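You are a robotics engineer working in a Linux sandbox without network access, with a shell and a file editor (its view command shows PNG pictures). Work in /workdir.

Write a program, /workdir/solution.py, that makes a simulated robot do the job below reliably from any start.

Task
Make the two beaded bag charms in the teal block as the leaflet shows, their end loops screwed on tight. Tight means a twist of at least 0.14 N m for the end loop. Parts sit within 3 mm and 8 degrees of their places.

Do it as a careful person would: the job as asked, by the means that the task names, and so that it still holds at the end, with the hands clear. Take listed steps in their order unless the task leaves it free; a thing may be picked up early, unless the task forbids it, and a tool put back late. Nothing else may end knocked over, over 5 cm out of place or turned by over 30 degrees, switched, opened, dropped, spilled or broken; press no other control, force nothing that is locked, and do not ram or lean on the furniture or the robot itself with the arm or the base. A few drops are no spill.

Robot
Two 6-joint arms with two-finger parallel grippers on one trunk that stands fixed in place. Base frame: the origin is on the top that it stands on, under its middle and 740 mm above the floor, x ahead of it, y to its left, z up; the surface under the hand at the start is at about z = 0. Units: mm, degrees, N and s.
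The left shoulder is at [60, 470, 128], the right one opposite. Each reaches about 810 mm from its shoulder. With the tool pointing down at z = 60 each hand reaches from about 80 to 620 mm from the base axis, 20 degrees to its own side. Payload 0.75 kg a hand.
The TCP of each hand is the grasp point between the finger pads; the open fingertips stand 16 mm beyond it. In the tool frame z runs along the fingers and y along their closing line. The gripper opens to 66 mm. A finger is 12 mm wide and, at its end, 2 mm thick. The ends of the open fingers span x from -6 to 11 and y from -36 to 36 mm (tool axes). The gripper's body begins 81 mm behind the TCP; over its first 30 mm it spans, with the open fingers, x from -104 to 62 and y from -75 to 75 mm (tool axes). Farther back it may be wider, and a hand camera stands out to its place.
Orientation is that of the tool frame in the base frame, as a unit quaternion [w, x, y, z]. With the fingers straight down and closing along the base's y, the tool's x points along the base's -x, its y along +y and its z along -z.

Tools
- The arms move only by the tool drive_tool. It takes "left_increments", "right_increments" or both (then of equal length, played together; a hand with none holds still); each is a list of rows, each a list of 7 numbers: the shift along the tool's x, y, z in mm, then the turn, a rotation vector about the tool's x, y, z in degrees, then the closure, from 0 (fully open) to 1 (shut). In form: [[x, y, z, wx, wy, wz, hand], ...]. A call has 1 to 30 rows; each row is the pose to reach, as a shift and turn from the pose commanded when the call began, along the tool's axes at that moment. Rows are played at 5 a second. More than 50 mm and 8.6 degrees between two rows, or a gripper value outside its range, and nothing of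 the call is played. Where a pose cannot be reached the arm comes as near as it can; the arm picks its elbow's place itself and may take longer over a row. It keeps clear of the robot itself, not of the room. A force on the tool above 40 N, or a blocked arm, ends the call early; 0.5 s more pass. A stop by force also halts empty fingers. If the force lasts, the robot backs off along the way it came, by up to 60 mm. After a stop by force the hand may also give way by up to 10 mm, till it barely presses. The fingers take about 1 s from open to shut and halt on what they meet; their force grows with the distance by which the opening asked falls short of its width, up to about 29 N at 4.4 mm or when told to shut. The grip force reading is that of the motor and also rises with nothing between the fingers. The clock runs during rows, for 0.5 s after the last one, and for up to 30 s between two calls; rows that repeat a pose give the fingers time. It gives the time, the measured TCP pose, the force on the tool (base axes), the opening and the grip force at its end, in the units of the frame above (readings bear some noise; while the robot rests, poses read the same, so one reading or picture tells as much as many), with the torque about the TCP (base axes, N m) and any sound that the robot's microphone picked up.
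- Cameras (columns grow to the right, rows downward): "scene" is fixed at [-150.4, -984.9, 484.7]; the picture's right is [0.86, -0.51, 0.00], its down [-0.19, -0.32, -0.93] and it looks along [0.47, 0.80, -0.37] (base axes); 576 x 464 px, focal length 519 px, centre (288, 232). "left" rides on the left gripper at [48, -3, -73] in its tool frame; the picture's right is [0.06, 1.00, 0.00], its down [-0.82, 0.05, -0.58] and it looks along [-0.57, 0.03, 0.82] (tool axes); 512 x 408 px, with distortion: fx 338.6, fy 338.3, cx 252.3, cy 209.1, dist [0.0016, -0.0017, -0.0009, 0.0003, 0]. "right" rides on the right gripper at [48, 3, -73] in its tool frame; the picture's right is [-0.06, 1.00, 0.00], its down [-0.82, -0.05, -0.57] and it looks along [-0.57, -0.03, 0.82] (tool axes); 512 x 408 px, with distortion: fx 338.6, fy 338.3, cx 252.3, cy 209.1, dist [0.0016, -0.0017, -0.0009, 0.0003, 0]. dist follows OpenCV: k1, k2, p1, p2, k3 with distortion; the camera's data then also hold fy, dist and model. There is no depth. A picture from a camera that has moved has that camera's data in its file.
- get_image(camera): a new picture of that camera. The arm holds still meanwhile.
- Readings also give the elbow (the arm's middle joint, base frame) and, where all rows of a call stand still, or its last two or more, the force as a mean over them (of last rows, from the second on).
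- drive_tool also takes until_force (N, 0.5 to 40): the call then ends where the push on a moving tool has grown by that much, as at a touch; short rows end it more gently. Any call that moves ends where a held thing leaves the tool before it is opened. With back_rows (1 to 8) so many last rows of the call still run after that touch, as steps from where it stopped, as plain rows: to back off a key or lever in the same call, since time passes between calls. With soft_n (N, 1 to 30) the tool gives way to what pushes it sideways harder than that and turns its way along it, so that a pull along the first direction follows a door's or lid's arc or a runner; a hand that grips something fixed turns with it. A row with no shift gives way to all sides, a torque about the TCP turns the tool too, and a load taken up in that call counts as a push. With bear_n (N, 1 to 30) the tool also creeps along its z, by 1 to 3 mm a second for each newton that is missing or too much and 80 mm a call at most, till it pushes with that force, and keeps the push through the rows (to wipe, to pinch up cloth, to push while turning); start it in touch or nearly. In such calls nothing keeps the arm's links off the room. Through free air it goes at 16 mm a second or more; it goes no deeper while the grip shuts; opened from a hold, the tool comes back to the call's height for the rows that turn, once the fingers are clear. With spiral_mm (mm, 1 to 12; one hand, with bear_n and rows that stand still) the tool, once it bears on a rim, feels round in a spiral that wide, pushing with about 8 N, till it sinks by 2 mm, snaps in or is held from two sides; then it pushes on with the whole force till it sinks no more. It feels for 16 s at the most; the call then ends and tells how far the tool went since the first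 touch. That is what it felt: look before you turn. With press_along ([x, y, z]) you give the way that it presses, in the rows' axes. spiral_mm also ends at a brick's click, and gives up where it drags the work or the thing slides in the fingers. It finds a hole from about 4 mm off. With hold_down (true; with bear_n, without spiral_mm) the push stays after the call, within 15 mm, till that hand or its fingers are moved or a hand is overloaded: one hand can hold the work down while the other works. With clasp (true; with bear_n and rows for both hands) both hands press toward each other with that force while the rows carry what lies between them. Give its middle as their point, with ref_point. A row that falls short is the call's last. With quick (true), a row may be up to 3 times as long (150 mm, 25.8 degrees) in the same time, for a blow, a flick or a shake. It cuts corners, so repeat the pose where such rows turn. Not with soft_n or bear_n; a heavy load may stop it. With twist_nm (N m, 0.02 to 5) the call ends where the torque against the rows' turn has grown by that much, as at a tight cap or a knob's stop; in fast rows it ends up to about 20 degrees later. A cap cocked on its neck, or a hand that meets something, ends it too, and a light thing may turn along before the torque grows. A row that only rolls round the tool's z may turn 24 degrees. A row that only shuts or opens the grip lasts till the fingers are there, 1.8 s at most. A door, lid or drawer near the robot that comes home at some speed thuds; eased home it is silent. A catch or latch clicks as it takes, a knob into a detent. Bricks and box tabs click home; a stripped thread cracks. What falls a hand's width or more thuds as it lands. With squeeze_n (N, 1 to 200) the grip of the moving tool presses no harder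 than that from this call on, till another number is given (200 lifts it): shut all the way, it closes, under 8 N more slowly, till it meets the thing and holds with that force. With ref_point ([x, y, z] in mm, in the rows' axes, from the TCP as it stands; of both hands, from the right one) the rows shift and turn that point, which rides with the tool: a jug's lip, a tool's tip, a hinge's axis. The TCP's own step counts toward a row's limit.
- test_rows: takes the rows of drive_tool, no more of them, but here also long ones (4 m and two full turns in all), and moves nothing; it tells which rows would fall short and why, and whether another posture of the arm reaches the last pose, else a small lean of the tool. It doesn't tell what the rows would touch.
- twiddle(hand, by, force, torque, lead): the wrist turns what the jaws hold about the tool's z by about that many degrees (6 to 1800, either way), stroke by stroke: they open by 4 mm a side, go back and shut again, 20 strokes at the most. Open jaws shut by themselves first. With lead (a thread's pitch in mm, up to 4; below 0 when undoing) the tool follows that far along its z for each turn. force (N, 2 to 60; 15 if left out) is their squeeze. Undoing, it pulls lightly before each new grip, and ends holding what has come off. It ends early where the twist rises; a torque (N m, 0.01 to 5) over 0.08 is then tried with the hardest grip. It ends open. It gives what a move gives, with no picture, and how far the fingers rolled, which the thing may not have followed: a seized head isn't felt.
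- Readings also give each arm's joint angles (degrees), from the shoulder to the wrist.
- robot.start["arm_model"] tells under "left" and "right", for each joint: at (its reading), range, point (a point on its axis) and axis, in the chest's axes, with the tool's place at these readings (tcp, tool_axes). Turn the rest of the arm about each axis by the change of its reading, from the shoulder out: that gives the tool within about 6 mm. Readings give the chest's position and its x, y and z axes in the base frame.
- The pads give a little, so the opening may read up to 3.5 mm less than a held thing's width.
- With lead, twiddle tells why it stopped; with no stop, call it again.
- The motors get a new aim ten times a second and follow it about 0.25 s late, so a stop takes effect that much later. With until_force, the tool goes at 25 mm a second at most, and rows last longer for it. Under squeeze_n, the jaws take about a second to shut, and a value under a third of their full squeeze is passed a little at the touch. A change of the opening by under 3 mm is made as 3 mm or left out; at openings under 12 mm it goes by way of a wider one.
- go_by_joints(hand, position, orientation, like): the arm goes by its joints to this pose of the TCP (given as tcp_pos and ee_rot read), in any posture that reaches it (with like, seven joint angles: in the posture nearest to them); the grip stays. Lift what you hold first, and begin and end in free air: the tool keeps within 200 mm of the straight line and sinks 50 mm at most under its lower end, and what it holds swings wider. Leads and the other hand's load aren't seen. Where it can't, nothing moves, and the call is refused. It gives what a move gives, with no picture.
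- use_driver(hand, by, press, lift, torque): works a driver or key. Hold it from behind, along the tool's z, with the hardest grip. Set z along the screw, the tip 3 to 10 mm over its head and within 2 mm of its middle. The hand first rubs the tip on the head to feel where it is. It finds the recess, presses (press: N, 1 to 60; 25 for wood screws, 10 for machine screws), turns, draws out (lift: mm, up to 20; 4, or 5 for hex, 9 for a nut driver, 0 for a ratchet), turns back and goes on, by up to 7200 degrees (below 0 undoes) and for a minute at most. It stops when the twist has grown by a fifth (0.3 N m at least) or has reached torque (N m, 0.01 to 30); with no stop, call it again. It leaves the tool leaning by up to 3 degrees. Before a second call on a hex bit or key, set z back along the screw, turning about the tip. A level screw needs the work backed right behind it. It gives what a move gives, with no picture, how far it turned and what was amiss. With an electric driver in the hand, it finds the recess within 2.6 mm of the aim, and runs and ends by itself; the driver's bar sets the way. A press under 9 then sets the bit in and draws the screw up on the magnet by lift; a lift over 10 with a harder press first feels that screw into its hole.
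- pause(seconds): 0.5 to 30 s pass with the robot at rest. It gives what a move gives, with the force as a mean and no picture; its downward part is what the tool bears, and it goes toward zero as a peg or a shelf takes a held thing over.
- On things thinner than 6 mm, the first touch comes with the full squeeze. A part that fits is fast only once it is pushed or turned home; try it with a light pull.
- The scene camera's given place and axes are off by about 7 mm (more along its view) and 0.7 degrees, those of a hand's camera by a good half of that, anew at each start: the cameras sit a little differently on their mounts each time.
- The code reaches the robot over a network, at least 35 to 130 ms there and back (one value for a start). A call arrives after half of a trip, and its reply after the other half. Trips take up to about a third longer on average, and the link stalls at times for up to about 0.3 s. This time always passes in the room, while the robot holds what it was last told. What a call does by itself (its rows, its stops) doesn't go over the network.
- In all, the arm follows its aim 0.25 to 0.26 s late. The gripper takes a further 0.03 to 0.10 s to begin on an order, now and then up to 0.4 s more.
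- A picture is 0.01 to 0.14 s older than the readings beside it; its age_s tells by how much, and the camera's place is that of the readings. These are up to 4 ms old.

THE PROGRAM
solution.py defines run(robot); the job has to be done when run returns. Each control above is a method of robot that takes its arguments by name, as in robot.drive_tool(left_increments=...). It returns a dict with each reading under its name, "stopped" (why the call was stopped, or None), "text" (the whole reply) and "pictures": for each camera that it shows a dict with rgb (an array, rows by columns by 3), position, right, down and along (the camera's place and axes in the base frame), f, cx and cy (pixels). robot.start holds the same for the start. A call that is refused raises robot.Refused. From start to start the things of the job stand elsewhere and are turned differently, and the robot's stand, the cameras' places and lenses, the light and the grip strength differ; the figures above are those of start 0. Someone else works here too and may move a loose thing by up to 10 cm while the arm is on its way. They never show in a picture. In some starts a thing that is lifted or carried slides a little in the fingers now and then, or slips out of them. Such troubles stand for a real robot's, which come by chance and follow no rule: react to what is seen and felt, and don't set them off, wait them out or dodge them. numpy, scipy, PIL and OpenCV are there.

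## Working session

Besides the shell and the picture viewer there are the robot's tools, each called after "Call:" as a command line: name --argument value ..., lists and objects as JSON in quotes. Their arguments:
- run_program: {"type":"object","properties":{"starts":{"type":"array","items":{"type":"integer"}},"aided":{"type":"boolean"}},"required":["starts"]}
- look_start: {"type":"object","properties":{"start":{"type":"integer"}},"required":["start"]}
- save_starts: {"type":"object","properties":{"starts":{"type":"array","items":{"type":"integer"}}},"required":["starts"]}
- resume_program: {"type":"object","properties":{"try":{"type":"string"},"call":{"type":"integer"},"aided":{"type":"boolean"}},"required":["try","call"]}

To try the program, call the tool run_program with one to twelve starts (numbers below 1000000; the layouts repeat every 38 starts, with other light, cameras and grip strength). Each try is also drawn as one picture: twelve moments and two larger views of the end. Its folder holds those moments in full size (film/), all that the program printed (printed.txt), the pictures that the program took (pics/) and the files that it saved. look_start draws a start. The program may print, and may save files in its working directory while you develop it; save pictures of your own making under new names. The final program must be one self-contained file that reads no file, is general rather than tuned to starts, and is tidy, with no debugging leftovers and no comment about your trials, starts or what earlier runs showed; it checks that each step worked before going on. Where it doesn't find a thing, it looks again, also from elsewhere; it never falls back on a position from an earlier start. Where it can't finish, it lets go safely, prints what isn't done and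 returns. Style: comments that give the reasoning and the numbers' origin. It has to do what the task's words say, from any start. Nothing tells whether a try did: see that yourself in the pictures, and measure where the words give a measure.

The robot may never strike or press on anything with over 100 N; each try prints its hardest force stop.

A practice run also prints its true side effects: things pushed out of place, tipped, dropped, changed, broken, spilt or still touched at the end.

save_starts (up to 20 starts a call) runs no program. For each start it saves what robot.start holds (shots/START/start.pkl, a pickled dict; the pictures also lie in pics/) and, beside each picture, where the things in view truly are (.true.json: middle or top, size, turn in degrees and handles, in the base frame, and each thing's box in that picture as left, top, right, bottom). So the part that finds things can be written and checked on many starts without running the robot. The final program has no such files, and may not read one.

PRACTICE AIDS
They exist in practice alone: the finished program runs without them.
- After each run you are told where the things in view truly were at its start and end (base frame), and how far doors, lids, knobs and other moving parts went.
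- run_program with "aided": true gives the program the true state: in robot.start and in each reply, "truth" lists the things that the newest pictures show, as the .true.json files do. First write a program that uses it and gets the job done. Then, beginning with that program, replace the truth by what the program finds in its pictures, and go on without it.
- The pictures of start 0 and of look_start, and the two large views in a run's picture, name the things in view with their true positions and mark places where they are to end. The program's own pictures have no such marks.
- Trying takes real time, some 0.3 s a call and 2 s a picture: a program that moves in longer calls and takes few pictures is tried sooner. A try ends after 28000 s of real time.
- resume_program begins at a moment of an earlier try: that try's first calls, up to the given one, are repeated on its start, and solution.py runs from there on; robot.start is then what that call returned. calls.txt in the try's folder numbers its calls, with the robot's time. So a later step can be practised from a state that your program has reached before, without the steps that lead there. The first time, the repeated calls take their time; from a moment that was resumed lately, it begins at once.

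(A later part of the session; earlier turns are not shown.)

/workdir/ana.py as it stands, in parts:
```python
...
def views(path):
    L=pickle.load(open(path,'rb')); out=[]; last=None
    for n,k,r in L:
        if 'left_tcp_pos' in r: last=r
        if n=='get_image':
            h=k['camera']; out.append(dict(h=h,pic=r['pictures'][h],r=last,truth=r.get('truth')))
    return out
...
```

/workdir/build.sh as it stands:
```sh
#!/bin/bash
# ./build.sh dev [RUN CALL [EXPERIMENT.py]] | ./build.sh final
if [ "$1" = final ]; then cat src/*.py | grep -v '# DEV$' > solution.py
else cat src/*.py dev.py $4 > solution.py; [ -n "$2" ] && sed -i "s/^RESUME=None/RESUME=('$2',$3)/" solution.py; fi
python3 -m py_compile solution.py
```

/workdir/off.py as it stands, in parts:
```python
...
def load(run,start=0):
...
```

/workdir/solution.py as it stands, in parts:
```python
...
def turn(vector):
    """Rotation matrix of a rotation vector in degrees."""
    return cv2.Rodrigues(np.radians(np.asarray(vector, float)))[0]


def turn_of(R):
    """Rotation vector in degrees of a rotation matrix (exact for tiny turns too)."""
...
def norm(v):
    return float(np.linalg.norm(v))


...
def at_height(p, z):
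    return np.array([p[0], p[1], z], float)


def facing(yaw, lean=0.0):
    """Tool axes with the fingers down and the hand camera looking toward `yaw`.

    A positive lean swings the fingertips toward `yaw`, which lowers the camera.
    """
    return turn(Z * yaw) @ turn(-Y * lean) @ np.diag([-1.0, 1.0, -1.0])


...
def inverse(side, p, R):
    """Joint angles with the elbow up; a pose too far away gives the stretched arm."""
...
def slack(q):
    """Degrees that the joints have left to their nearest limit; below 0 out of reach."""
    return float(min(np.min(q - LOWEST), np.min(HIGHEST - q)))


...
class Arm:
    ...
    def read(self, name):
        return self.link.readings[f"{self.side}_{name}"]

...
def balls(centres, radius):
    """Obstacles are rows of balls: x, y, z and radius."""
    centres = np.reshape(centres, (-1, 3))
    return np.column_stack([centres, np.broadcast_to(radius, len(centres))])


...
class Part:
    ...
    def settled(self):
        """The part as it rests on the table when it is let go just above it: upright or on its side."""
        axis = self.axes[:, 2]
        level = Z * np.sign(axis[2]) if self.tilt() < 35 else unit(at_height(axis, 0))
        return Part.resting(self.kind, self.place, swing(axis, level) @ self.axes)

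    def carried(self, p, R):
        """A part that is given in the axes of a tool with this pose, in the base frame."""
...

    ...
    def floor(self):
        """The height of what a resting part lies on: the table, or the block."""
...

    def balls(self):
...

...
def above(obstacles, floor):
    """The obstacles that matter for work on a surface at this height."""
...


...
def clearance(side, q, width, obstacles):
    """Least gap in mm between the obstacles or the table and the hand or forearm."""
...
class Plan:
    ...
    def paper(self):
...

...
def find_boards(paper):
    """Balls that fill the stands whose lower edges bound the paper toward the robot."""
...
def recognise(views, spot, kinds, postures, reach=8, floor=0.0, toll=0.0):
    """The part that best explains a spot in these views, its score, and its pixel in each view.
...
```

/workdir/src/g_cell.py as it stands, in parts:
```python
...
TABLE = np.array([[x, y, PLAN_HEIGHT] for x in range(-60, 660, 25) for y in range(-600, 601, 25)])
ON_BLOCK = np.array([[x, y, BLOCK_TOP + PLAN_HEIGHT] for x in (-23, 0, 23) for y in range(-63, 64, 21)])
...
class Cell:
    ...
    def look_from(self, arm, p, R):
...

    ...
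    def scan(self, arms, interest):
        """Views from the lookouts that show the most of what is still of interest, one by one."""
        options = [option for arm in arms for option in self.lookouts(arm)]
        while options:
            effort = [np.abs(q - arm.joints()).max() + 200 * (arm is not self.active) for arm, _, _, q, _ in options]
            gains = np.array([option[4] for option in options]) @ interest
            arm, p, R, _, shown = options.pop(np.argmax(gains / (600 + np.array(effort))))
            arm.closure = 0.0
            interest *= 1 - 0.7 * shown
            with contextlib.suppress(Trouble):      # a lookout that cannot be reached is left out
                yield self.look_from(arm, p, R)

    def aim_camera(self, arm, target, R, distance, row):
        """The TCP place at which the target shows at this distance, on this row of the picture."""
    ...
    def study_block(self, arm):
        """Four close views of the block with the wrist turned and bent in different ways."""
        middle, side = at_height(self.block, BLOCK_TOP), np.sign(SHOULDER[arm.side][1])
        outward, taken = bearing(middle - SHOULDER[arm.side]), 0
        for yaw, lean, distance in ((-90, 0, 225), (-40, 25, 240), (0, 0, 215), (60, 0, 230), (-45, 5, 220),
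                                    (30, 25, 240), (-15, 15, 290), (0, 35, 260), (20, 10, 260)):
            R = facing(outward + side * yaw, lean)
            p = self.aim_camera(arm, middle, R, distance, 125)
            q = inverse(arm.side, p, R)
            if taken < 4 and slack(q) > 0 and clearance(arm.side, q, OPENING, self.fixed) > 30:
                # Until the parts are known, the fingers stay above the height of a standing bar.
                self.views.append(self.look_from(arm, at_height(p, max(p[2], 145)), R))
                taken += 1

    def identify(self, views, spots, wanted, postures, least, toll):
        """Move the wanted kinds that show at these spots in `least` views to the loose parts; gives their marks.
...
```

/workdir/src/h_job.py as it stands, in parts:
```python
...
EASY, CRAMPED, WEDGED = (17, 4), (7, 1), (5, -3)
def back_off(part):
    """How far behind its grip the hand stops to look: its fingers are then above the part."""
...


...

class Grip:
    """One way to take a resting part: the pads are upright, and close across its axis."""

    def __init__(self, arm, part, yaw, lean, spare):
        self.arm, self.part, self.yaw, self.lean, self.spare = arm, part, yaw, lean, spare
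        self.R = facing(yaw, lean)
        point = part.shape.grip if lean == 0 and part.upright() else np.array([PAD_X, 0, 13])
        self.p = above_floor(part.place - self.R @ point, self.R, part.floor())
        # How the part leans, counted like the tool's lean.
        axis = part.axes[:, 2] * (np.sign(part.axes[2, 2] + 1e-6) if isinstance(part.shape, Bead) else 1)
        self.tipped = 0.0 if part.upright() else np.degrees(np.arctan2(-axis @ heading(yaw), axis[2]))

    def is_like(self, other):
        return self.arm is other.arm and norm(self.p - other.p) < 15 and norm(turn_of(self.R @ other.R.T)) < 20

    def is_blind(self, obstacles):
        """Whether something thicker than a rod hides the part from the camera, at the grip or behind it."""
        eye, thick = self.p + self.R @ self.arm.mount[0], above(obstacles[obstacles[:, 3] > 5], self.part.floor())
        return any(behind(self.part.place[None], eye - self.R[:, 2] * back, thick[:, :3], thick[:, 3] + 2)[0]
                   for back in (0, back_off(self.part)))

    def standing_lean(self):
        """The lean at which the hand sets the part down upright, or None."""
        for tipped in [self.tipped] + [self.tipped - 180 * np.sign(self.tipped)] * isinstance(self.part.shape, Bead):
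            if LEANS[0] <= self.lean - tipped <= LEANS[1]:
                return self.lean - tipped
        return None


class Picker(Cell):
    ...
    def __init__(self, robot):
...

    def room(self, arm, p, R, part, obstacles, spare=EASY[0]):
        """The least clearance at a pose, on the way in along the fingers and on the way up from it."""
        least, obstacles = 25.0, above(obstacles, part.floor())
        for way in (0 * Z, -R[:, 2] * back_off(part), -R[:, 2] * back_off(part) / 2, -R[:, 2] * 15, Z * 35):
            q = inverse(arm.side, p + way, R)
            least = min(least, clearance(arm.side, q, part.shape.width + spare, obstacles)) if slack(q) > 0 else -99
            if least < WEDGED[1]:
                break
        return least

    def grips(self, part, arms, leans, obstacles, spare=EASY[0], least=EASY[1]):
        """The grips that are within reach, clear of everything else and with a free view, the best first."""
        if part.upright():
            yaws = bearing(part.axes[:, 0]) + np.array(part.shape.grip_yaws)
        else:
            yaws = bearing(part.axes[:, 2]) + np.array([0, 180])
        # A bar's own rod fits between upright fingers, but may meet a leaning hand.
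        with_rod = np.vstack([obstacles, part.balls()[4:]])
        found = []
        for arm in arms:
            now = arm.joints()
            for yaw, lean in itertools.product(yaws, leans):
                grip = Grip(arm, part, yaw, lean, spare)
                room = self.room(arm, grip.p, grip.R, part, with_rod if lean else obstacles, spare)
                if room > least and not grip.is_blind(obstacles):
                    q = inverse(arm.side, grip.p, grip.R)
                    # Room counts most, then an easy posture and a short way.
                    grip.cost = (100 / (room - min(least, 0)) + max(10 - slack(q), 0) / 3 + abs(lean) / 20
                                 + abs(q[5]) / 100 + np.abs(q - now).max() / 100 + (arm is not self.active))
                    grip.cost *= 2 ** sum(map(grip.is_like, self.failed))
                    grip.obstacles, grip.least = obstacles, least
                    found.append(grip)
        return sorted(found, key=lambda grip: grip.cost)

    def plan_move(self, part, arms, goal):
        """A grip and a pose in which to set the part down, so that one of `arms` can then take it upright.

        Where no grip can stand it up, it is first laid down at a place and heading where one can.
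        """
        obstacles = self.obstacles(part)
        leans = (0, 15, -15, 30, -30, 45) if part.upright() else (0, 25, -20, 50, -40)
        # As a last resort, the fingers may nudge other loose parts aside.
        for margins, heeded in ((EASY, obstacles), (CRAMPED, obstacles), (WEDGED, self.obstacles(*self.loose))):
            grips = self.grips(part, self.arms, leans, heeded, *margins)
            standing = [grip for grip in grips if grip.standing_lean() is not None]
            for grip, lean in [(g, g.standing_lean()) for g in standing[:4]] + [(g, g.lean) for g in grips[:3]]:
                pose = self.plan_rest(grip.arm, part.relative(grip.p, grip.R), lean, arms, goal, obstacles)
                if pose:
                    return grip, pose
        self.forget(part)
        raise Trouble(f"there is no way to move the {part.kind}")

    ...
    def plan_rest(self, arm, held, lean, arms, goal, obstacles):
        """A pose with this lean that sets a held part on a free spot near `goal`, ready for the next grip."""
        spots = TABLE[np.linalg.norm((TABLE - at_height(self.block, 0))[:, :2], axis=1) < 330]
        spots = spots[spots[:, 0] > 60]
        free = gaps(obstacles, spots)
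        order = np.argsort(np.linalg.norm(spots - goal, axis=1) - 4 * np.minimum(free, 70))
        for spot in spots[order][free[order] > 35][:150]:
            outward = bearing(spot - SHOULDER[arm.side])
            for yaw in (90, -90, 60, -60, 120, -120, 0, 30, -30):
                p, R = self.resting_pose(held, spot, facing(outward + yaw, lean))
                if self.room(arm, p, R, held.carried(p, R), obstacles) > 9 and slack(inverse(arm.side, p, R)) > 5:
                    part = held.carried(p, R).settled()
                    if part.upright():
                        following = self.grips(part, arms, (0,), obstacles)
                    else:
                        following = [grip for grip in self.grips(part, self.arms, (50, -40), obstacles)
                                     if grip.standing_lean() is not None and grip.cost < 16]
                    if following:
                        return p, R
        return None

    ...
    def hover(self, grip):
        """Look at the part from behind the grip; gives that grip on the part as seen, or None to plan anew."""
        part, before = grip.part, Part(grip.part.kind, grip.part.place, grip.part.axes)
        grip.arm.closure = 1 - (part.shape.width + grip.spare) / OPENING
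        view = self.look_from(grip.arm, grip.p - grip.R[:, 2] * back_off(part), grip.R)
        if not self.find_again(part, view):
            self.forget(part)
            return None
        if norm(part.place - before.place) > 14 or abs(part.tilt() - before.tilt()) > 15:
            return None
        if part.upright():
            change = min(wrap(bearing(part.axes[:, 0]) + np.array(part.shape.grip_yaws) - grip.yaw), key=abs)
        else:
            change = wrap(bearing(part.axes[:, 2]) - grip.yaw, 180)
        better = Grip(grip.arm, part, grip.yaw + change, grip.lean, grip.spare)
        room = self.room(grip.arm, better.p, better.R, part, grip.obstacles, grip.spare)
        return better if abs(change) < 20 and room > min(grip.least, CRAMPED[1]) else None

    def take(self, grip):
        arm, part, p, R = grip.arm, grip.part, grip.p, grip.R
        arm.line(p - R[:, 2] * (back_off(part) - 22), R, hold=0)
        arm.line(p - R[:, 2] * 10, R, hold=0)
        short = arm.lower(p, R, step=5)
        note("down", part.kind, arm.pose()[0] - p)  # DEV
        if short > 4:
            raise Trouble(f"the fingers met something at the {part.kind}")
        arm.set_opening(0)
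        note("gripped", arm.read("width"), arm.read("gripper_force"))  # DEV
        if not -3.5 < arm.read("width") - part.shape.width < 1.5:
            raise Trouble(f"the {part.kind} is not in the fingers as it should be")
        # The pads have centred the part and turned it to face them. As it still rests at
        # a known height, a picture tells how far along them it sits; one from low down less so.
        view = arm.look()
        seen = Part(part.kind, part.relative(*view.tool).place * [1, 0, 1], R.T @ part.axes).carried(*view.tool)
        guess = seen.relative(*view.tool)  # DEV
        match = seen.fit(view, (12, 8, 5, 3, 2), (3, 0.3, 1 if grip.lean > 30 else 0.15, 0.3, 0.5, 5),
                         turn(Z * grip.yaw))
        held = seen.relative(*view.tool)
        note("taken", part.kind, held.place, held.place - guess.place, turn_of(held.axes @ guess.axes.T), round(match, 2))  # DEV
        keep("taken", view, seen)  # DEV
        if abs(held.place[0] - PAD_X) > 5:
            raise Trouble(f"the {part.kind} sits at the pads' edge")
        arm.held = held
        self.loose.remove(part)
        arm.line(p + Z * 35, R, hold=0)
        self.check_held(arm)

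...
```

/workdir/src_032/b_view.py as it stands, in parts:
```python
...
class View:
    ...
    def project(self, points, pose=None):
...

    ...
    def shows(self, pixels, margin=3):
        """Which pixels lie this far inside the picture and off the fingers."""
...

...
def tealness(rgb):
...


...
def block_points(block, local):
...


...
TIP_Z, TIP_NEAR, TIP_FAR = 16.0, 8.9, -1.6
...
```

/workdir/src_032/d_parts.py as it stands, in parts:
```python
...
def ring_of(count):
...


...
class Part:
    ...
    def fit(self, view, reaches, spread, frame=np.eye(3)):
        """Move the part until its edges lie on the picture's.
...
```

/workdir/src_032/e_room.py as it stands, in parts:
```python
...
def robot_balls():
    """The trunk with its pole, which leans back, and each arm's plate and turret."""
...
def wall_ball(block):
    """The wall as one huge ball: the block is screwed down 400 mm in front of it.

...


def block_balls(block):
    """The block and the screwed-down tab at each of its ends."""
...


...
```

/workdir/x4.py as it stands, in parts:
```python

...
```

```bash
cd /workdir; ./build.sh dev "" "" x4.py && echo ok
```

```text
ok
```

Call:
run_program --starts '[0,2,3,7,9,11]' --aided true

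```text
start 0: the program ran to its end; ended at 362 s after 217 calls; force stops 0; side effects: none; picture: runs/036_start0/film.png
truly, at the start (base frame, mm): charm bar middle [219.0, 107.0, 49.0], turned -88.0 degrees; round bead middle [173.0, -36.0, 9.0], turned -100.0 degrees; long bead middle [278.0, 166.0, 10.0], turned -123.0 degrees; flat bead middle [361.0, -310.0, 5.0], turned -46.0 degrees; faceted bead middle [369.0, -97.0, 8.0], turned -19.0 degrees; charm bar middle [392.0, -177.0, 49.0], turned -47.0 degrees; faceted bead middle [277.0, -346.0, 8.0], turned 76.0 degrees; flat bead middle [164.0, 125.0, 5.0], turned -96.0 degrees; round bead middle [223.0, 203.0, 9.0], turned -134.0 degrees; long bead middle [85.0, -139.0, 10.0], turned -104.0 degrees; end loop middle [340.0, -186.0, 8.0], turned -139.0 degrees; end loop middle [242.0, -265.0, 8.0], turned -22.0 degrees; leaflet middle [543.0, -41.0, 133.0], turned -95.0 degrees; bead pattern card middle [490.0, -496.0, 133.0], turned -66.0 degrees; round stone middle [270.0, 505.0, 8.0], turned -90.0 degrees
truly, at the end (base frame, mm): charm bar middle [260.0, -48.0, 63.0], turned 0.0 degrees; round bead middle [260.0, -49.0, 43.0], turned -110.0 degrees; long bead middle [278.0, 166.0, 10.0], turned -123.0 degrees; flat bead middle [361.0, -310.0, 5.0], turned -46.0 degrees; faceted bead middle [369.0, -97.0, 8.0], turned -19.0 degrees; charm bar middle [260.0, -132.0, 63.0], turned -91.0 degrees; faceted bead middle [260.0, -133.0, 42.0], turned 99.0 degrees; round bead middle [223.0, 203.0, 9.0], turned -134.0 degrees; flat bead middle [178.0, -278.0, 5.0], turned -102.0 degrees; long bead middle [85.0, -139.0, 10.0], turned -104.0 degrees; end loop middle [340.0, -186.0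, 8.0], turned -139.0 degrees; end loop middle [242.0, -265.0, 8.0], turned -22.0 degrees; round stone middle [270.0, 505.0, 8.0], turned -90.0 degrees; bead pattern card middle [490.0, -496.0, 133.0], turned -66.0 degrees
done 217
troubles: ['71 134 TROUBLE the bar slipped out', '144 236 TROUBLE the bar slipped out']

start 2: the program ran to its end; ended at 338 s after 207 calls; force stops 0; side effects: none; picture: runs/036_start2/film.png
truly, at the start (base frame, mm): charm bar middle [380.0, 0.0, 49.0], turned -91.0 degrees; round bead middle [177.0, -35.0, 9.0], turned 167.0 degrees; flat bead middle [420.0, -83.0, 5.0], turned 148.0 degrees; long bead middle [438.0, 106.0, 10.0], turned 86.0 degrees; flat bead middle [215.0, -194.0, 5.0], turned 137.0 degrees; faceted bead middle [375.0, 131.0, 8.0], turned -124.0 degrees; charm bar middle [409.0, -148.0, 49.0], turned -119.0 degrees; faceted bead middle [208.0, -244.0, 8.0], turned -40.0 degrees; flat bead middle [439.0, 189.0, 5.0], turned -99.0 degrees; round bead middle [78.0, 91.0, 9.0], turned 174.0 degrees; flat bead middle [438.0, -36.0, 5.0], turned -82.0 degrees; long bead middle [227.0, -105.0, 10.0], turned 76.0 degrees; end loop middle [371.0, 210.0, 8.0], turned 119.0 degrees; end loop middle [157.0, -219.0, 8.0], turned 177.0 degrees; leaflet middle [600.0, 9.0, 133.0], turned -93.0 degrees; bead pattern card middle [577.0, -367.0, 133.0], turned -96.0 degrees
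truly, at the end (base frame, mm): charm bar middle [310.0, 2.0, 63.0], turned 0.0 degrees; round bead middle [310.0, 1.0, 43.0], turned 144.0 degrees; flat bead middle [420.0, -83.0, 5.0], turned 148.0 degrees; long bead middle [438.0, 106.0, 10.0], turned 86.0 degrees; flat bead middle [215.0, -194.0, 5.0], turned 137.0 degrees; faceted bead middle [375.0, 131.0, 8.0], turned -124.0 degrees; charm bar middle [310.0, -82.0, 63.0], turned -90.0 degrees; faceted bead middle [309.0, -83.0, 42.0], turned -39.0 degrees; flat bead middle [439.0, 189.0, 5.0], turned -99.0 degrees; round bead middle [78.0, 91.0, 9.0], turned 174.0 degrees; flat bead middle [438.0, -36.0, 5.0], turned -82.0 degrees; long bead middle [227.0, -105.0, 10.0], turned 76.0 degrees; end loop middle [371.0, 210.0, 8.0], turned 119.0 degrees; end loop middle [157.0, -219.0, 8.0], turned 177.0 degrees; oval stone middle [255.0, 560.0, 8.0], turned -65.0 degrees; round stone middle [320.0, 555.0, 8.0], turned -90.0 degrees
done 207
troubles: ['74 135 TROUBLE the bar slipped out', '131 216 TROUBLE the bar slipped out']

start 3: the program ran to its end; ended at 352 s after 202 calls; force stops 0; side effects: none; picture: runs/036_start3/film.png
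truly, at the start (base frame, mm): charm bar middle [188.0, -48.0, 49.0], turned -125.0 degrees; round bead middle [167.0, 34.0, 9.0], turned 58.0 degrees; flat bead middle [135.0, -253.0, 5.0], turned 118.0 degrees; long bead middle [260.0, 151.0, 10.0], turned 176.0 degrees; flat bead middle [189.0, -317.0, 5.0], turned 130.0 degrees; faceted bead middle [381.0, 255.0, 8.0], turned 159.0 degrees; charm bar middle [406.0, -196.0, 49.0], turned -46.0 degrees; faceted bead middle [302.0, -294.0, 8.0], turned -165.0 degrees; flat bead middle [167.0, 215.0, 5.0], turned -94.0 degrees; round bead middle [271.0, 81.0, 9.0], turned 125.0 degrees; flat bead middle [246.0, -405.0, 5.0], turned -48.0 degrees; long bead middle [219.0, -211.0, 10.0], turned 55.0 degrees; end loop middle [386.0, 127.0, 8.0], turned -143.0 degrees; end loop middle [168.0, -201.0, 8.0], turned 85.0 degrees; leaflet middle [556.0, -93.0, 133.0], turned -90.0 degrees
truly, at the end (base frame, mm): charm bar middle [260.0, -48.0, 63.0], turned 90.0 degrees; round bead middle [260.0, -49.0, 43.0], turned 21.0 degrees; flat bead middle [135.0, -253.0, 5.0], turned 118.0 degrees; long bead middle [260.0, 151.0, 10.0], turned 176.0 degrees; flat bead middle [189.0, -317.0, 5.0], turned 130.0 degrees; faceted bead middle [381.0, 255.0, 8.0], turned 159.0 degrees; charm bar middle [260.0, -132.0, 63.0], turned -90.0 degrees; faceted bead middle [259.0, -133.0, 42.0], turned -137.0 degrees; flat bead middle [167.0, 215.0, 5.0], turned -94.0 degrees; round bead middle [271.0, 81.0, 9.0], turned 125.0 degrees; flat bead middle [246.0, -405.0, 5.0], turned -48.0 degrees; long bead middle [219.0, -211.0, 10.0], turned 55.0 degrees; end loop middle [386.0, 127.0, 8.0], turned -143.0 degrees; end loop middle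 [168.0, -201.0, 8.0], turned 85.0 degrees; round stone middle [270.0, 505.0, 8.0], turned -90.0 degrees; oval stone middle [205.0, 510.0, 8.0], turned -65.0 degrees
done 202
troubles: ['59 119 TROUBLE the bar slipped out', '129 227 TROUBLE the bar slipped out']

start 7: the program ran to its end; ended at 508 s after 208 calls; force stops 0; side effects: none; picture: runs/036_start7/film.png
truly, at the start (base frame, mm): charm bar middle [288.0, 94.0, 49.0], turned -74.0 degrees; round bead middle [152.0, 381.0, 9.0], turned 35.0 degrees; flat bead middle [278.0, -146.0, 5.0], turned 158.0 degrees; faceted bead middle [108.0, 23.0, 8.0], turned 143.0 degrees; charm bar middle [147.0, -57.0, 49.0], turned -57.0 degrees; faceted bead middle [46.0, -188.0, 8.0], turned 146.0 degrees; flat bead middle [229.0, 251.0, 5.0], turned -106.0 degrees; round bead middle [128.0, 329.0, 9.0], turned 21.0 degrees; flat bead middle [130.0, -198.0, 5.0], turned 52.0 degrees; long bead middle [177.0, -275.0, 10.0], turned -17.0 degrees; end loop middle [278.0, 161.0, 8.0], turned 161.0 degrees; end loop middle [162.0, -140.0, 8.0], turned -76.0 degrees; bead pattern card middle [400.0, -347.0, 133.0], turned -57.0 degrees; sign post middle [253.0, -683.0, 103.0], turned 90.0 degrees; sign post middle [205.0, -715.0, 103.0], turned 90.0 degrees; display plan card middle [479.0, -780.0, 133.0], turned -90.0 degrees
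truly, at the end (base frame, mm): charm bar middle [210.0, 102.0, 63.0], turned 0.0 degrees; round bead middle [152.0, 381.0, 9.0], turned 35.0 degrees; flat bead middle [278.0, -146.0, 5.0], turned 158.0 degrees; faceted bead middle [108.0, 23.0, 8.0], turned 143.0 degrees; charm bar middle [191.0, -17.0, 28.0], turned 147.0 degrees; faceted bead middle [46.0, -188.0, 8.0], turned 146.0 degrees; flat bead middle [229.0, 251.0, 5.0], turned -106.0 degrees; round bead middle [128.0, 329.0, 9.0], turned 21.0 degrees; flat bead middle [130.0, -198.0, 5.0], turned 52.0 degrees; long bead middle [177.0, -275.0, 10.0], turned -17.0 degrees; end loop middle [249.0, 184.0, 8.0], turned -59.0 degrees; end loop middle [162.0, -140.0, 8.0], turned -76.0 degrees; bead pattern card middle [400.0, -347.0, 133.0], turned -57.0 degrees; sign post middle [253.0, -683.0, 103.0], turned 90.0 degrees; sign post middle [205.0, -715.0, 103.0], turned 90.0 degrees; leaflet middle [460.0, 95.0, 133.0], turned -96.0 degrees
FAILED GiveUp('the bar was not found')
troubles: ['57 118 TROUBLE the bar slipped out', '131 219 TROUBLE the bar slipped out']

start 9: the program ran to its end; ended at 397 s after 216 calls; force stops 0; side effects: none; picture: runs/036_start9/film.png
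truly, at the start (base frame, mm): charm bar middle [159.0, 112.0, 49.0], turned -83.0 degrees; round bead middle [154.0, 232.0, 9.0], turned 156.0 degrees; flat bead middle [99.0, -35.0, 5.0], turned 32.0 degrees; long bead middle [242.0, 188.0, 10.0], turned 7.0 degrees; flat bead middle [-1.0, -96.0, 5.0], turned 19.0 degrees; faceted bead middle [311.0, 295.0, 8.0], turned -25.0 degrees; charm bar middle [255.0, -163.0, 49.0], turned -62.0 degrees; faceted bead middle [311.0, -271.0, 8.0], turned -11.0 degrees; flat bead middle [295.0, 50.0, 5.0], turned -27.0 degrees; round bead middle [360.0, -66.0, 9.0], turned 152.0 degrees; flat bead middle [279.0, -51.0, 5.0], turned 79.0 degrees; long bead middle [168.0, -100.0, 10.0], turned 50.0 degrees; end loop middle [191.0, 159.0, 8.0], turned -113.0 degrees; end loop middle [138.0, -187.0, 8.0], turned 81.0 degrees; leaflet middle [508.0, 28.0, 133.0], turned -89.0 degrees; bead pattern card middle [493.0, -314.0, 133.0], turned -84.0 degrees
truly, at the end (base frame, mm): charm bar middle [210.0, 52.0, 63.0], turned -90.0 degrees; round bead middle [210.0, 53.0, 43.0], turned 161.0 degrees; flat bead middle [99.0, -35.0, 5.0], turned 32.0 degrees; long bead middle [242.0, 188.0, 10.0], turned 7.0 degrees; flat bead middle [-1.0, -96.0, 5.0], turned 19.0 degrees; faceted bead middle [311.0, 295.0, 8.0], turned -25.0 degrees; charm bar middle [210.0, -32.0, 63.0], turned -90.0 degrees; faceted bead middle [210.0, -32.0, 42.0], turned 13.0 degrees; flat bead middle [295.0, 50.0, 5.0], turned -27.0 degrees; round bead middle [360.0, -66.0, 9.0], turned 152.0 degrees; flat bead middle [279.0, -51.0, 5.0], turned 79.0 degrees; long bead middle [168.0, -100.0, 10.0], turned 50.0 degrees; end loop middle [191.0, 159.0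, 8.0], turned -113.0 degrees; end loop middle [138.0, -187.0, 8.0], turned 81.0 degrees; bead pattern card middle [493.0, -314.0, 133.0], turned -84.0 degrees; sign post middle [253.0, -733.0, 103.0], turned 90.0 degrees
done 216
troubles: ['56 114 TROUBLE the bar slipped out', '122 226 TROUBLE the bar slipped out']

start 11: the program ran to its end; ended at 347 s after 206 calls; force stops 0; side effects: none; picture: runs/036_start11/film.png
truly, at the start (base frame, mm): charm bar middle [350.0, 247.0, 49.0], turned -132.0 degrees; round bead middle [318.0, 308.0, 9.0], turned 79.0 degrees; flat bead middle [3.0, -119.0, 5.0], turned -5.0 degrees; long bead middle [205.0, 314.0, 10.0], turned 158.0 degrees; flat bead middle [345.0, 25.0, 5.0], turned -142.0 degrees; faceted bead middle [397.0, 205.0, 8.0], turned -89.0 degrees; charm bar middle [328.0, -112.0, 49.0], turned -49.0 degrees; faceted bead middle [266.0, -102.0, 8.0], turned 41.0 degrees; flat bead middle [78.0, 64.0, 5.0], turned -93.0 degrees; round bead middle [339.0, 93.0, 9.0], turned -154.0 degrees; flat bead middle [410.0, -56.0, 5.0], turned 34.0 degrees; long bead middle [387.0, 21.0, 10.0], turned 27.0 degrees; end loop middle [175.0, 140.0, 8.0], turned 174.0 degrees; end loop middle [107.0, 10.0, 8.0], turned -57.0 degrees; leaflet middle [554.0, 139.0, 133.0], turned -90.0 degrees; bead pattern card middle [496.0, -298.0, 133.0], turned -53.0 degrees
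truly, at the end (base frame, mm): charm bar middle [260.0, 103.0, 63.0], turned 0.0 degrees; round bead middle [260.0, 103.0, 43.0], turned 55.0 degrees; flat bead middle [3.0, -119.0, 5.0], turned -5.0 degrees; long bead middle [205.0, 314.0, 10.0], turned 158.0 degrees; flat bead middle [345.0, 25.0, 5.0], turned -142.0 degrees; faceted bead middle [397.0, 205.0, 8.0], turned -89.0 degrees; charm bar middle [260.0, 18.0, 63.0], turned 0.0 degrees; faceted bead middle [260.0, 17.0, 42.0], turned 55.0 degrees; flat bead middle [78.0, 64.0, 5.0], turned -93.0 degrees; round bead middle [339.0, 93.0, 9.0], turned -154.0 degrees; flat bead middle [410.0, -56.0, 5.0], turned 34.0 degrees; long bead middle [387.0, 21.0, 10.0], turned 27.0 degrees; end loop middle [175.0, 140.0, 8.0], turned 174.0 degrees; end loop middle [107.0, 10.0, 8.0], turned -57.0 degrees; bead pattern card middle [496.0, -298.0, 133.0], turned -53.0 degrees; round stone middle [270.0, 655.0, 8.0], turned -90.0 degrees
done 206
troubles: ['56 112 TROUBLE the bar slipped out', '130 215 TROUBLE the bar slipped out']
```

```bash
cd /workdir; python3 - <<'E'
def sub(p,a,b):
    s=open(p).read(); assert s.count(a)==1,(p,a,s.count(a)); open(p,'w').write(s.replace(a,b))
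h='src/h_job.py'
sub(h,'''    def __init__(self, arm, part, yaw, lean, spare):
        self.arm, self.part, self.yaw, self.lean, self.spare = arm, part, yaw, lean, spare
        self.R = facing(yaw, lean)
''','''    def __init__(self, arm, part, yaw, lean, margins, obstacles):
        self.arm, self.part, self.yaw, self.lean = arm, part, yaw, lean
        self.margins, self.obstacles, self.cost = margins, obstacles, 0.0
        self.R = facing(yaw, lean)
''')
sub(h,'''    def is_blind(self, obstacles):
        """Whether something thicker than a rod hides the part from the camera, at the grip or behind it."""
        eye, thick = self.p + self.R @ self.arm.mount[0], above(obstacles[obstacles[:, 3] > 5], self.part.floor())
''','''    def room(self):
        # A bar's own rod fits between upright fingers, but may meet a leaning hand.
        obstacles = np.vstack([self.obstacles, self.part.balls()[4:]]) if self.lean else self.obstacles
        return room_at(self.arm, self.p, self.R, self.part, obstacles, self.margins[0])

    def is_blind(self):
        """Whether something thicker than a rod hides the part from the camera, at the grip or behind it."""
        eye = self.p + self.R @ self.arm.mount[0]
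        thick = above(self.obstacles[self.obstacles[:, 3] > 5], self.part.floor())
''')
sub(h,'''    def room(self, arm, p, R, part, obstacles, spare=EASY[0]):
        """The least clearance at a pose, on the way in along the fingers and on the way up from it."""
        least, obstacles = 25.0, above(obstacles, part.floor())
        for way in (0 * Z, -R[:, 2] * back_off(part), -R[:, 2] * back_off(part) / 2, -R[:, 2] * 15, Z * 35):
            q = inverse(arm.side, p + way, R)
            least = min(least, clearance(arm.side, q, part.shape.width + spare, obstacles)) if slack(q) > 0 else -99
            if least < WEDGED[1]:
                break
        return least

''','')
sub(h,'''class Grip:
''','''def room_at(arm, p, R, part, obstacles, spare):
    """The least clearance at a pose, on the way in along the fingers and on the way up from it."""
    least, obstacles = 25.0, above(obstacles, part.floor())
    for way in (0 * Z, -R[:, 2] * back_off(part), -R[:, 2] * back_off(part) / 2, -R[:, 2] * 15, Z * 35):
        q = inverse(arm.side, p + way, R)
        least = min(least, clearance(arm.side, q, part.shape.width + spare, obstacles)) if slack(q) > 0 else -99
        if least < WEDGED[1]:
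            break
    return least


class Grip:
''')
sub(h,'obstacles, spare=EASY[0], least=EASY[1]):','obstacles, margins=EASY):')
sub(h,'''        # A bar's own rod fits between upright fingers, but may meet a leaning hand.
        with_rod = np.vstack([obstacles, part.balls()[4:]])
        found = []
''','''        found, least = [], margins[1]
''')
sub(h,'''                grip = Grip(arm, part, yaw, lean, spare)
                room = self.room(arm, grip.p, grip.R, part, with_rod if lean else obstacles, spare)
                if room > least and not grip.is_blind(obstacles):
''','''                grip = Grip(arm, part, yaw, lean, margins, obstacles)
                room = grip.room()
                if room > least and not grip.is_blind():
''')
sub(h,'''                    grip.obstacles, grip.least = obstacles, least
''','')
sub(h,'heeded, *margins)','heeded, margins)')
sub(h,'''                if self.room(arm, p, R, held.carried(p, R), obstacles) > 9 and slack(inverse(arm.side, p, R)) > 5:
                    part = held.carried(p, R).settled()
''','''                part = held.carried(p, R)
                if room_at(arm, p, R, part, obstacles, EASY[0]) > 9 and slack(inverse(arm.side, p, R)) > 5:
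                    part = part.settled()
''')
sub(h,'(part.shape.width + grip.spare)','(part.shape.width + grip.margins[0])')
sub(h,'''        better = Grip(grip.arm, part, grip.yaw + change, grip.lean, grip.spare)
        room = self.room(grip.arm, better.p, better.R, part, grip.obstacles, grip.spare)
        return better if abs(change) < 20 and room > min(grip.least, CRAMPED[1]) else None
''','''        grip = Grip(grip.arm, part, grip.yaw + change, grip.lean, grip.margins, grip.obstacles)
        return grip if abs(change) < 20 and grip.room() > min(grip.margins[1], CRAMPED[1]) else None
''')
E
grep -n "self.room\|\.spare" src/*.py; python3 z10.py; cat src/b_view.py; ./build.sh final; grep -n "note(\|keep(\|DEV" solution.py; awk 'length>120{print FILENAME": "FNR": "length}' solution.py
```

```text
src/b_view.py:52:        self.room = cv2.distanceTransform(free, cv2.DIST_L2, 3)
src/b_view.py:57:        return self.room[rows, columns] >= margin
035_start7 False 28 ['bar'] 0.4
found bar [266.87 125.97  10.  ] 90 85 4
035_start7 True 172 [] 13.3


# ---------------------------------------------------------------- pictures

def sample(image, points):
    points = np.asarray(points, np.float32)
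    flat = points.reshape(-1, points.shape[-2], 2)
    values = cv2.remap(image, flat[..., 0], flat[..., 1], cv2.INTER_LINEAR, borderMode=cv2.BORDER_REPLICATE)
    return values.reshape(points.shape[:-1] + image.shape[2:])


class View:
    """An undistorted picture, with the place and axes of the camera that took it."""

    def __init__(self, picture, q=None):
        self.focal = np.array([picture["f"], picture.get("fy", picture["f"])])
        self.centre = np.array([picture["cx"], picture["cy"]])
        K = np.diag([*self.focal, 1.0])
        K[:2, 2] = self.centre
        self.size = np.array(picture["rgb"].shape[1::-1])
        maps = cv2.initUndistortRectifyMap(K, np.array(picture.get("dist", np.zeros(5))), None, K,
                                           tuple(self.size), cv2.CV_32FC2)[0]
        self.rgb = cv2.GaussianBlur(sample(picture["rgb"].astype(np.float32), maps), (0, 0), 0.6)
        self.place = np.array(picture["position"], float)
        u, _, vt = np.linalg.svd(np.column_stack([picture[k] for k in ("right", "down", "along")]))
        self.axes = u @ vt
        self.q, self.sighting = q, None

    def project(self, points, pose=None):
        place, axes = pose or (self.place, self.axes)
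        local = (np.asarray(points, float) - place) @ axes
        return self.centre + self.focal * local[..., :2] / np.maximum(local[..., 2:], 1.0)

    def ray(self, pixels):
        flat = (np.asarray(pixels, float) - self.centre) / self.focal
        return np.concatenate([flat, np.ones_like(flat[..., :1])], -1) @ self.axes.T

    def on_level(self, pixels, z):
        """Where the pixels' rays meet the level plane at height z."""
        ray = self.ray(pixels)
        return self.place + ray * (z - self.place[2]) / np.minimum(ray[..., 2:], -0.02)

    def scale(self, point):
        """Pixels per millimetre at a point."""
        return self.focal[0] / max((point - self.place) @ self.axes[:, 2], 1.0)

    def mask_fingers(self):
        free = np.pad(np.ones(self.size[::-1] - 2, np.uint8), 1)
        for side in (1, -1):
            corners = self.project((FINGER + Y * self.width / 2) * [1, side, 1], self.arm.mount)
            cv2.fillConvexPoly(free, cv2.convexHull(corners.astype(np.int32)), 0)
        self.room = cv2.distanceTransform(free, cv2.DIST_L2, 3)

    def shows(self, pixels, margin=3):
        """Which pixels lie this far inside the picture and off the fingers."""
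        columns, rows = np.moveaxis(np.clip(np.round(pixels), 0, self.size - 1).astype(int), -1, 0)
        return self.room[rows, columns] >= margin

    def moved(self, x):
        """The camera's pose after a shift x[:3] and a turn x[3:] in its own axes."""
        return self.place + self.axes @ x[:3], self.axes @ turn(x[3:6])

    def profiles(self, pixels, normals, offsets):
        """Colours along each normal, averaged a little along the edge."""
        along = normals[:, ::-1] * [1, -1]
        return np.mean([sample(self.rgb, (pixels + k * along)[:, None] + offsets[:, None] * normals[:, None])
                        for k in (-1.2, 0, 1.2)], axis=0)


def peak(score, offsets):
    """Place (between the samples) and height of each row's greatest score."""
    rows, i = np.arange(len(score)), np.clip(score.argmax(1), 1, score.shape[1] - 2)
    before, top, after = score[rows, i - 1], score[rows, i], score[rows, i + 1]
    shift = np.clip(0.5 * (before - after) / np.minimum(before - 2 * top + after, -1e-6), -1, 1)
    inner = (top >= before) & (top >= after)
    return offsets[i] + shift * (offsets[1] - offsets[0]), np.where(inner, top, 0)


def robust_fit(residuals, x, prior, noise, rounds=4):
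    """Gauss-Newton fit that discounts outliers; prior(x) is in units of its own spread.

    Gives the parameters and the information that the residuals alone hold on them.
    """
    steps = np.eye(len(x)) * 1e-3
    for _ in range(rounds):
        r, s = residuals(x) / noise, prior(x)
        J = np.column_stack([residuals(x + d) / noise - r for d in steps]) * 1e3
        S = np.column_stack([prior(x + d) - s for d in steps]) * 1e3
        weighted = J.T / (1 + (r / 2) ** 2)
        x = x - np.linalg.solve(weighted @ J + S.T @ S, weighted @ r + S.T @ s)
    return x, weighted @ J


# --------------------------------------------------------------- the block

# Measured from many hand-camera views, with the beads' known places as the scale.
BLOCK_HALF = np.array([35.0, 75.0])
BLOCK_TOP = 24.0
SOCKET_HALF = 10.5
SOCKET_Y = {"left": 42.0, "right": -42.0}


def rectangle(centre, half, spacing):
    """Points round a level rectangle at the block's top, and their outward normals."""
    points, normals = [], []
    for axis, sign in itertools.product((0, 1), (1, -1)):
        length = half[1 - axis] - 2
        for t in np.linspace(-length, length, int(2 * length / spacing) + 1):
            normal = np.eye(3)[axis] * sign
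            points.append(at_height(centre, BLOCK_TOP) + normal * half[axis] + np.eye(3)[1 - axis] * t)
            normals.append(normal)
    return np.array(points), np.array(normals)


def tealness(rgb):
    return np.clip(((rgb[..., 1] + rgb[..., 2]) / 2 - rgb[..., 0]) / (rgb[..., 1] + 8) / 0.15, 0, 1)


def rough_block(view):
    """Middle and yaw of the teal patch that has the block's size, or None."""
    r, g, b = np.moveaxis(view.rgb, -1, 0)
    teal = (tealness(view.rgb) > 0.6) & (np.abs(g - b) < 0.3 * g) & (g > 35)
    labels, count = ndimage.label(ndimage.binary_opening(teal, iterations=2))
    for i in np.argsort(-np.bincount(labels.ravel())[1:])[:3] + 1:
        patch = labels == i
        patch &= g > 0.6 * np.median(g[patch])          # the top without the darker sides
        pixels = np.argwhere(patch)[:, ::-1]
        middle, size, angle = cv2.minAreaRect(view.on_level(pixels, BLOCK_TOP)[:, :2].astype(np.float32))
        if view.shows(pixels, 6).all() and np.all(np.abs(np.sort(size) / (2 * BLOCK_HALF) - 1) < 0.22):
            return np.array([*middle, wrap(angle + (90 if size[0] > size[1] else 0), 180)])
    return None


def block_points(block, local):
    return np.asarray(local, float) @ turn(Z * block[2]).T + at_height(block, 0)


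def fit_block(view, block, empty, reaches, spread, share):
    """Move the view's camera until the block's top edges match the picture.

    `empty` names the sockets without a bar, `reaches` are the search widths in
    pixels, and `spread` tells how far the camera may be off (mm, degrees). Gives the
    information on the camera's pose, or None if less than `share` of the edges agree.
    """
    outlines = [rectangle((0, 0), BLOCK_HALF, 3.0)]
    for name in empty:
        points, normals = rectangle((0, SOCKET_Y[name]), (SOCKET_HALF, SOCKET_HALF), 2.0)
        outlines.append((points, -normals))
    points = block_points(block, np.vstack([o[0] for o in outlines]))
    outward = np.vstack([o[1] for o in outlines]) @ turn(Z * block[2]).T

    def prior(x):
        return x / np.repeat(spread, 3)

    x = np.zeros(6)
    for reach in reaches:
        pose = view.moved(x)
        pixels = view.project(points, pose)
        normals = unit(view.project(points + np.cross(outward, Z), pose) - pixels)[:, ::-1] * [1, -1]
        normals *= np.sign(np.sum((view.project(points + outward, pose) - pixels) * normals, 1))[:, None]
        offsets = np.arange(-reach - 2.5, reach + 2.6, 0.5)
        colours = view.profiles(pixels, normals, offsets)
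        # Leaving the teal top, green and blue drop: onto the wood, a side, or into a socket.
        drop = (colours[:, 3:-7] - colours[:, 7:-3]) @ [-0.3, 0.4, 1.0]
        shift, strength = peak(drop * tealness(colours[:, :-10]), offsets[5:-5])
        good = (strength > 6) & view.shows(pixels)
        if good.sum() < 25:
            return None
        edges = (pixels + shift[:, None] * normals)[good]

        def residuals(x):
            return np.sum((view.project(points[good], view.moved(x)) - edges) * normals[good], 1)

        x, information = robust_fit(residuals, x, prior, max(0.3, reach / 8))
    agree = np.sum(np.abs(residuals(x)) < 0.8)
    fit_block.share = agree / view.shows(pixels).sum(), agree / good.sum()  # DEV
    if agree < 40 or agree < share * view.shows(pixels).sum():
        return None
    view.place, view.axes = view.moved(x)
    return information


# ----------------------------------------------------------- the fingertips

# The end of a finger's pad runs from x = -1.6 to 8.9 mm at z = 16 mm (tool axes):
# both fingers' corners triangulated, and averaged over many camera mountings.
TIP_Z, TIP_NEAR, TIP_FAR = 16.0, 8.9, -1.6
PAD_X = (TIP_NEAR + TIP_FAR) / 2
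# Corners of a finger and its carriage, with y counted from the pad.
FINGER = np.array([[TIP_FAR, 0, TIP_Z], [TIP_NEAR, 0, TIP_Z], [TIP_NEAR, 2, TIP_Z], [24, 24, -45],
                   [-12, 1, -60], [20, 60, -48], [-12, 60, -60]])


def see_fingertips(views):
    """Innermost column and top row of each open finger, from views with changing backgrounds."""
    grey = np.percentile([v.rgb.max(2) for v in views], 75, axis=0).astype(np.float32)
    fine, found = 4, []
    for columns, inward in ((slice(80, 200), 1), (slice(320, 440), -1)):
        window = cv2.resize(grey[90:215, columns], None, fx=fine, fy=fine)
        dark = window < np.mean(np.percentile(window, [4, 60]))
        labels = ndimage.label(ndimage.binary_opening(dark))[0]
        rows, cols = np.nonzero(labels == np.bincount(labels[labels > 0]).argmax())
        inner = cols.max() + 1 if inward > 0 else cols.min()
        found += [columns.start + inner / fine - 0.5, 90 + rows.min() / fine - 0.5]
    return np.array(found)
solution.py: 711: 125
solution.py: 894: 128
solution.py: 1135: 126
solution.py: 1238: 122
solution.py: 1284: 122
solution.py: 1297: 122
solution.py: 1482: 124
solution.py: 1606: 124Traceback (most recent call last):
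  File "/workdir/z10.py", line 16, in <module>
    g,rest=job.plan_move(part,job.arms,at_height(job.block,24)); print(g.arm.side,g.yaw,g.lean,g.spare,g.cost,rest[0])
                                                                                               ^^^^^^^
AttributeError: 'Grip' object has no attribute 'spare'. Did you mean: 'part'?
```

```bash
cd /workdir; sed -i 's/g.spare/g.margins/' z10.py; for n in 711 894 1135 1238 1284 1297 1482 1606; do sed -n "${n},$((n+1))p" solution.py; echo; done; python3 - <<'E'
import ast,re,collections
s=open('solution.py').read(); t=ast.parse(s)
names=collections.Counter(re.findall(r'[A-Za-z_]\w*',s))
for n in ast.walk(t):
    if isinstance(n,(ast.FunctionDef,ast.ClassDef)) and names[n.name]<2: print('unused def',n.name)
    if isinstance(n,ast.FunctionDef):
        st={x.id for x in ast.walk(n) if isinstance(x,ast.Name) and isinstance(x.ctx,ast.Store)}|{a.arg for a in n.args.args}
        ld={x.id for x in ast.walk(n) if isinstance(x,ast.Name) and isinstance(x.ctx,ast.Load)}
        if st-ld-{'_','self'}: print(n.name,st-ld-{'_','self'})
for n in t.body:
    if isinstance(n,ast.Assign):
        for x in ast.walk(n):
            if isinstance(x,ast.Name) and isinstance(x.ctx,ast.Store) and names[x.id]<2: print('unused const',x.id)
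E
wc solution.py
```

```text
                corners = [10.1 * (face + side * across) + 8.9 * up * Z for side, up in ((-1, -1), (1, -1), (1, 1), (-1, 1))]
                lines += zip(corners, np.roll(corners, -1, axis=0), face + np.array([-Z, across, Z, -across]))

    found = [balls(ring_of(20) * (radius - 12) + Z * z, 13) for radius, z in ((50, 12), (50, 32), (45, 50), (31, 70), (31, 88))]
    found.append(balls(np.linspace([0, 0, 90], [-110, 0, 450], 24), 24))

            least = min(clearance(arm.side, q, width, obstacles), place[2] + TIP_Z * axes[2, 2] - abs(axes[2, 1]) * width / 2)
            if arm.held is not None:

        self.fixed = np.vstack([robot_balls(), wall_ball(self.block), block_balls(self.block), find_boards(plan.paper())])


            interest *= 1 - 0.7 * view.shows(view.project(TABLE), 22) * (np.linalg.norm(TABLE - view.place, axis=1) < 600)
        scan = self.scan(self.arms, interest)

                self.identify(plan.views, block_points(self.block, ON_BLOCK), wanted, any_way, 2, np.zeros(len(ON_BLOCK)))
            if not wanted:

            score, seen = max((score, seen), recognise([view], middle, [part.kind], any_way, 14, part.floor(), toll=10)[:2],
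                              key=lambda found: found[0])

            rest = self.plan_rest(arm, arm.held, -np.degrees(np.arcsin(R[2, 0])), self.arms, self.lost_at, self.obstacles())
            if rest is None:

rough_block {'count', 'r'}
take {'match'}
 1933 12296 95249 solution.py
```

```bash
cd /workdir; python3 - <<'E'
def sub(p,a,b):
    s=open(p).read(); assert s.count(a)==1,(p,a,s.count(a)); open(p,'w').write(s.replace(a,b))
h='src/h_job.py'; g='src/g_cell.py'
sub('src/d_parts.py','''                corners = [10.1 * (face + side * across) + 8.9 * up * Z for side, up in ((-1, -1), (1, -1), (1, 1), (-1, 1))]
''','''                corners = [10.1 * (face + side * across) + 8.9 * up * Z
                           for side, up in ((-1, -1), (1, -1), (1, 1), (-1, 1))]
''')
sub('src/e_room.py','''    found = [balls(ring_of(20) * (radius - 12) + Z * z, 13) for radius, z in ((50, 12), (50, 32), (45, 50), (31, 70), (31, 88))]
''','''    found = [balls(ring_of(20) * (radius - 12) + Z * z, 13)
             for radius, z in ((50, 12), (50, 32), (45, 50), (31, 70), (31, 88))]
''')
sub(g,'''            least = min(clearance(arm.side, q, width, obstacles), place[2] + TIP_Z * axes[2, 2] - abs(axes[2, 1]) * width / 2)
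''','''            fingertips = place[2] + TIP_Z * axes[2, 2] - abs(axes[2, 1]) * width / 2
            least = min(clearance(arm.side, q, width, obstacles), fingertips)
''')
sub(g,'''        self.fixed = np.vstack([robot_balls(), wall_ball(self.block), block_balls(self.block), find_boards(plan.paper())])
''','''        self.fixed = np.vstack([robot_balls(), wall_ball(self.block), block_balls(self.block),
                                find_boards(plan.paper())])
''')
sub(g,'''            interest *= 1 - 0.7 * view.shows(view.project(TABLE), 22) * (np.linalg.norm(TABLE - view.place, axis=1) < 600)
''','''            shown = view.shows(view.project(TABLE), 22) & (np.linalg.norm(TABLE - view.place, axis=1) < 600)
            interest *= 1 - 0.7 * shown
''')
sub(g,'''                self.identify(plan.views, block_points(self.block, ON_BLOCK), wanted, any_way, 2, np.zeros(len(ON_BLOCK)))
''','''                spots = block_points(self.block, ON_BLOCK)
                self.identify(plan.views, spots, wanted, any_way, 2, np.zeros(len(spots)))
''')
sub(g,'''                self.views.append(self.look_from(arm, at_height(p, max(p[2], 145)), R))
                taken += 1
''','''                with contextlib.suppress(Trouble):
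                    self.views.append(self.look_from(arm, at_height(p, max(p[2], 145)), R))
                    taken += 1
''')
sub(h,'''            score, seen = max((score, seen), recognise([view], middle, [part.kind], any_way, 14, part.floor(), toll=10)[:2],
                              key=lambda found: found[0])
''','''            toppled_score, other, _ = recognise([view], middle, [part.kind], any_way, 14, part.floor(), toll=10)
            if toppled_score > score:
                score, seen = toppled_score, other
''')
sub(h,'''            rest = self.plan_rest(arm, arm.held, -np.degrees(np.arcsin(R[2, 0])), self.arms, self.lost_at, self.obstacles())
''','''            lean = -np.degrees(np.arcsin(R[2, 0]))
            rest = self.plan_rest(arm, arm.held, lean, self.arms, self.lost_at, self.obstacles())
''')
sub(h,'''        match = seen.fit(view, (12, 8, 5, 3, 2), (3, 0.3, 1 if grip.lean > 30 else 0.15, 0.3, 0.5, 5),
                         turn(Z * grip.yaw))
''','''        seen.fit(view, (12, 8, 5, 3, 2), (3, 0.3, 1 if grip.lean > 30 else 0.15, 0.3, 0.5, 5), turn(Z * grip.yaw))
''')
sub(h,'turn_of(held.axes @ guess.axes.T), round(match, 2))','turn_of(held.axes @ guess.axes.T), 0)')
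sub('src/b_view.py','''    r, g, b = np.moveaxis(view.rgb, -1, 0)
    teal = (tealness(view.rgb) > 0.6) & (np.abs(g - b) < 0.3 * g) & (g > 35)
    labels, count = ndimage.label(ndimage.binary_opening(teal, iterations=2))
''','''    _, g, b = np.moveaxis(view.rgb, -1, 0)
    teal = (tealness(view.rgb) > 0.6) & (np.abs(g - b) < 0.3 * g) & (g > 35)
    labels = ndimage.label(ndimage.binary_opening(teal, iterations=2))[0]
''')
E
./build.sh final; awk 'length>120{print FNR": "length}' solution.py; cat runs/0[23][0-9]_start*/notes.txt | grep SOUND | sed 's/^[0-9]* [0-9]* //' | cut -c1-100 | sort | uniq -c | sort -rn | head; grep -n "#" solution.py | grep -i "start\b\|trial\|run\b\|tried\|debug" | head -20; rm -rf src_036; cp -r src src_036; ./build.sh dev
```

```text
78:# Link lengths and joint ranges are those of robot.start["arm_model"], turned
472:            run = np.where(run * change < 0, 0, run) + change       # the turn since the last reversal
936:# A plan of all the table that the arms reach: rows run along x, columns along y.
1629:# Where a hole that has missed the rod's tip is tried next, in mm along the tool's x and y.
```

```bash
cd /workdir; python3 - <<'E'
import pickle,glob,collections
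K=collections.Counter(); S=collections.Counter()
for f in sorted(glob.glob('runs/03[0-6]_start*/log.pkl')):
    for c,n,r,*_ in pickle.load(open(f,'rb'))['trace']:
        for k,v in r.items():
            K[k]+=1
            if isinstance(v,str): S[k,v[:80]]+=1
print(K); print(S)
E
ls runs/036_start0; grep -il "thud\|crack\|click" runs/03*/*.txt | head
```

```text
Counter({'stopped': 13917, 't': 13917, 'left_tcp_pos': 13917, 'left_ee_rot': 13917, 'left_contact_force': 13917, 'left_torque': 13917, 'left_width': 13917, 'left_gripper_force': 13917, 'left_joint angles': 13917, 'left_elbow': 13917, 'right_tcp_pos': 13917, 'right_ee_rot': 13917, 'right_contact_force': 13917, 'right_torque': 13917, 'right_width': 13917, 'right_gripper_force': 13917, 'right_joint angles': 13917, 'right_elbow': 13917, 'chest position': 13917, 'chest axes': 13917, 'truth': 13917, "right joints allow a turn about the tool's z of": 8985, "left joints allow a turn about the tool's z of": 4858, 'left_mean force': 4014, 'right_mean force': 4014, 'head pan, tilt': 1879, 'heard': 12, 'left hand out of reach, approached as far as the arm can': 4, 'stops so far': 2, 'stopped in row 12 (left hand)': 1, 'stopped in row 6 (right hand)': 1})
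Counter({('heard', 'thud'): 12, ('stops so far', '1, the hardest at 40 N'): 2, ('stopped', 'stopped in row 12 (left hand): the force on the tool passed its limit at 40 N (t'): 1, ('stopped in row 12 (left hand)', 'the force on the tool passed its limit at 40 N (the readings are from after the '): 1, ('stopped', 'stopped in row 6 (right hand): the held thing left the tool; the commanded pose '): 1, ('stopped in row 6 (right hand)', 'the held thing left the tool; the commanded pose is now the measured one'): 1, ('left hand out of reach, approached as far as the arm can', "row 20 (row 20: the arm would meet the robot's body; short by 6.0 mm and 1.0 deg"): 1, ('left hand out of reach, approached as far as the arm can', "row 1 (row 1: the arm would meet the robot's body; short by 18.0 mm and 5.0 degr"): 1, ('left hand out of reach, approached as far as the arm can', 'row 5 (row 5: joint 5 at its end (1 is at the shoulder); short by 19.0 mm and 6.'): 1, ('left hand out of reach, approached as far as the arm can', 'row 9 (row 9: joint 5 at its end (1 is at the shoulder); short by 7.0 mm and 3.0'): 1})
calls.txt
film
film.png
log.pkl
notes.txt
pics
printed.txt
solution.py
```

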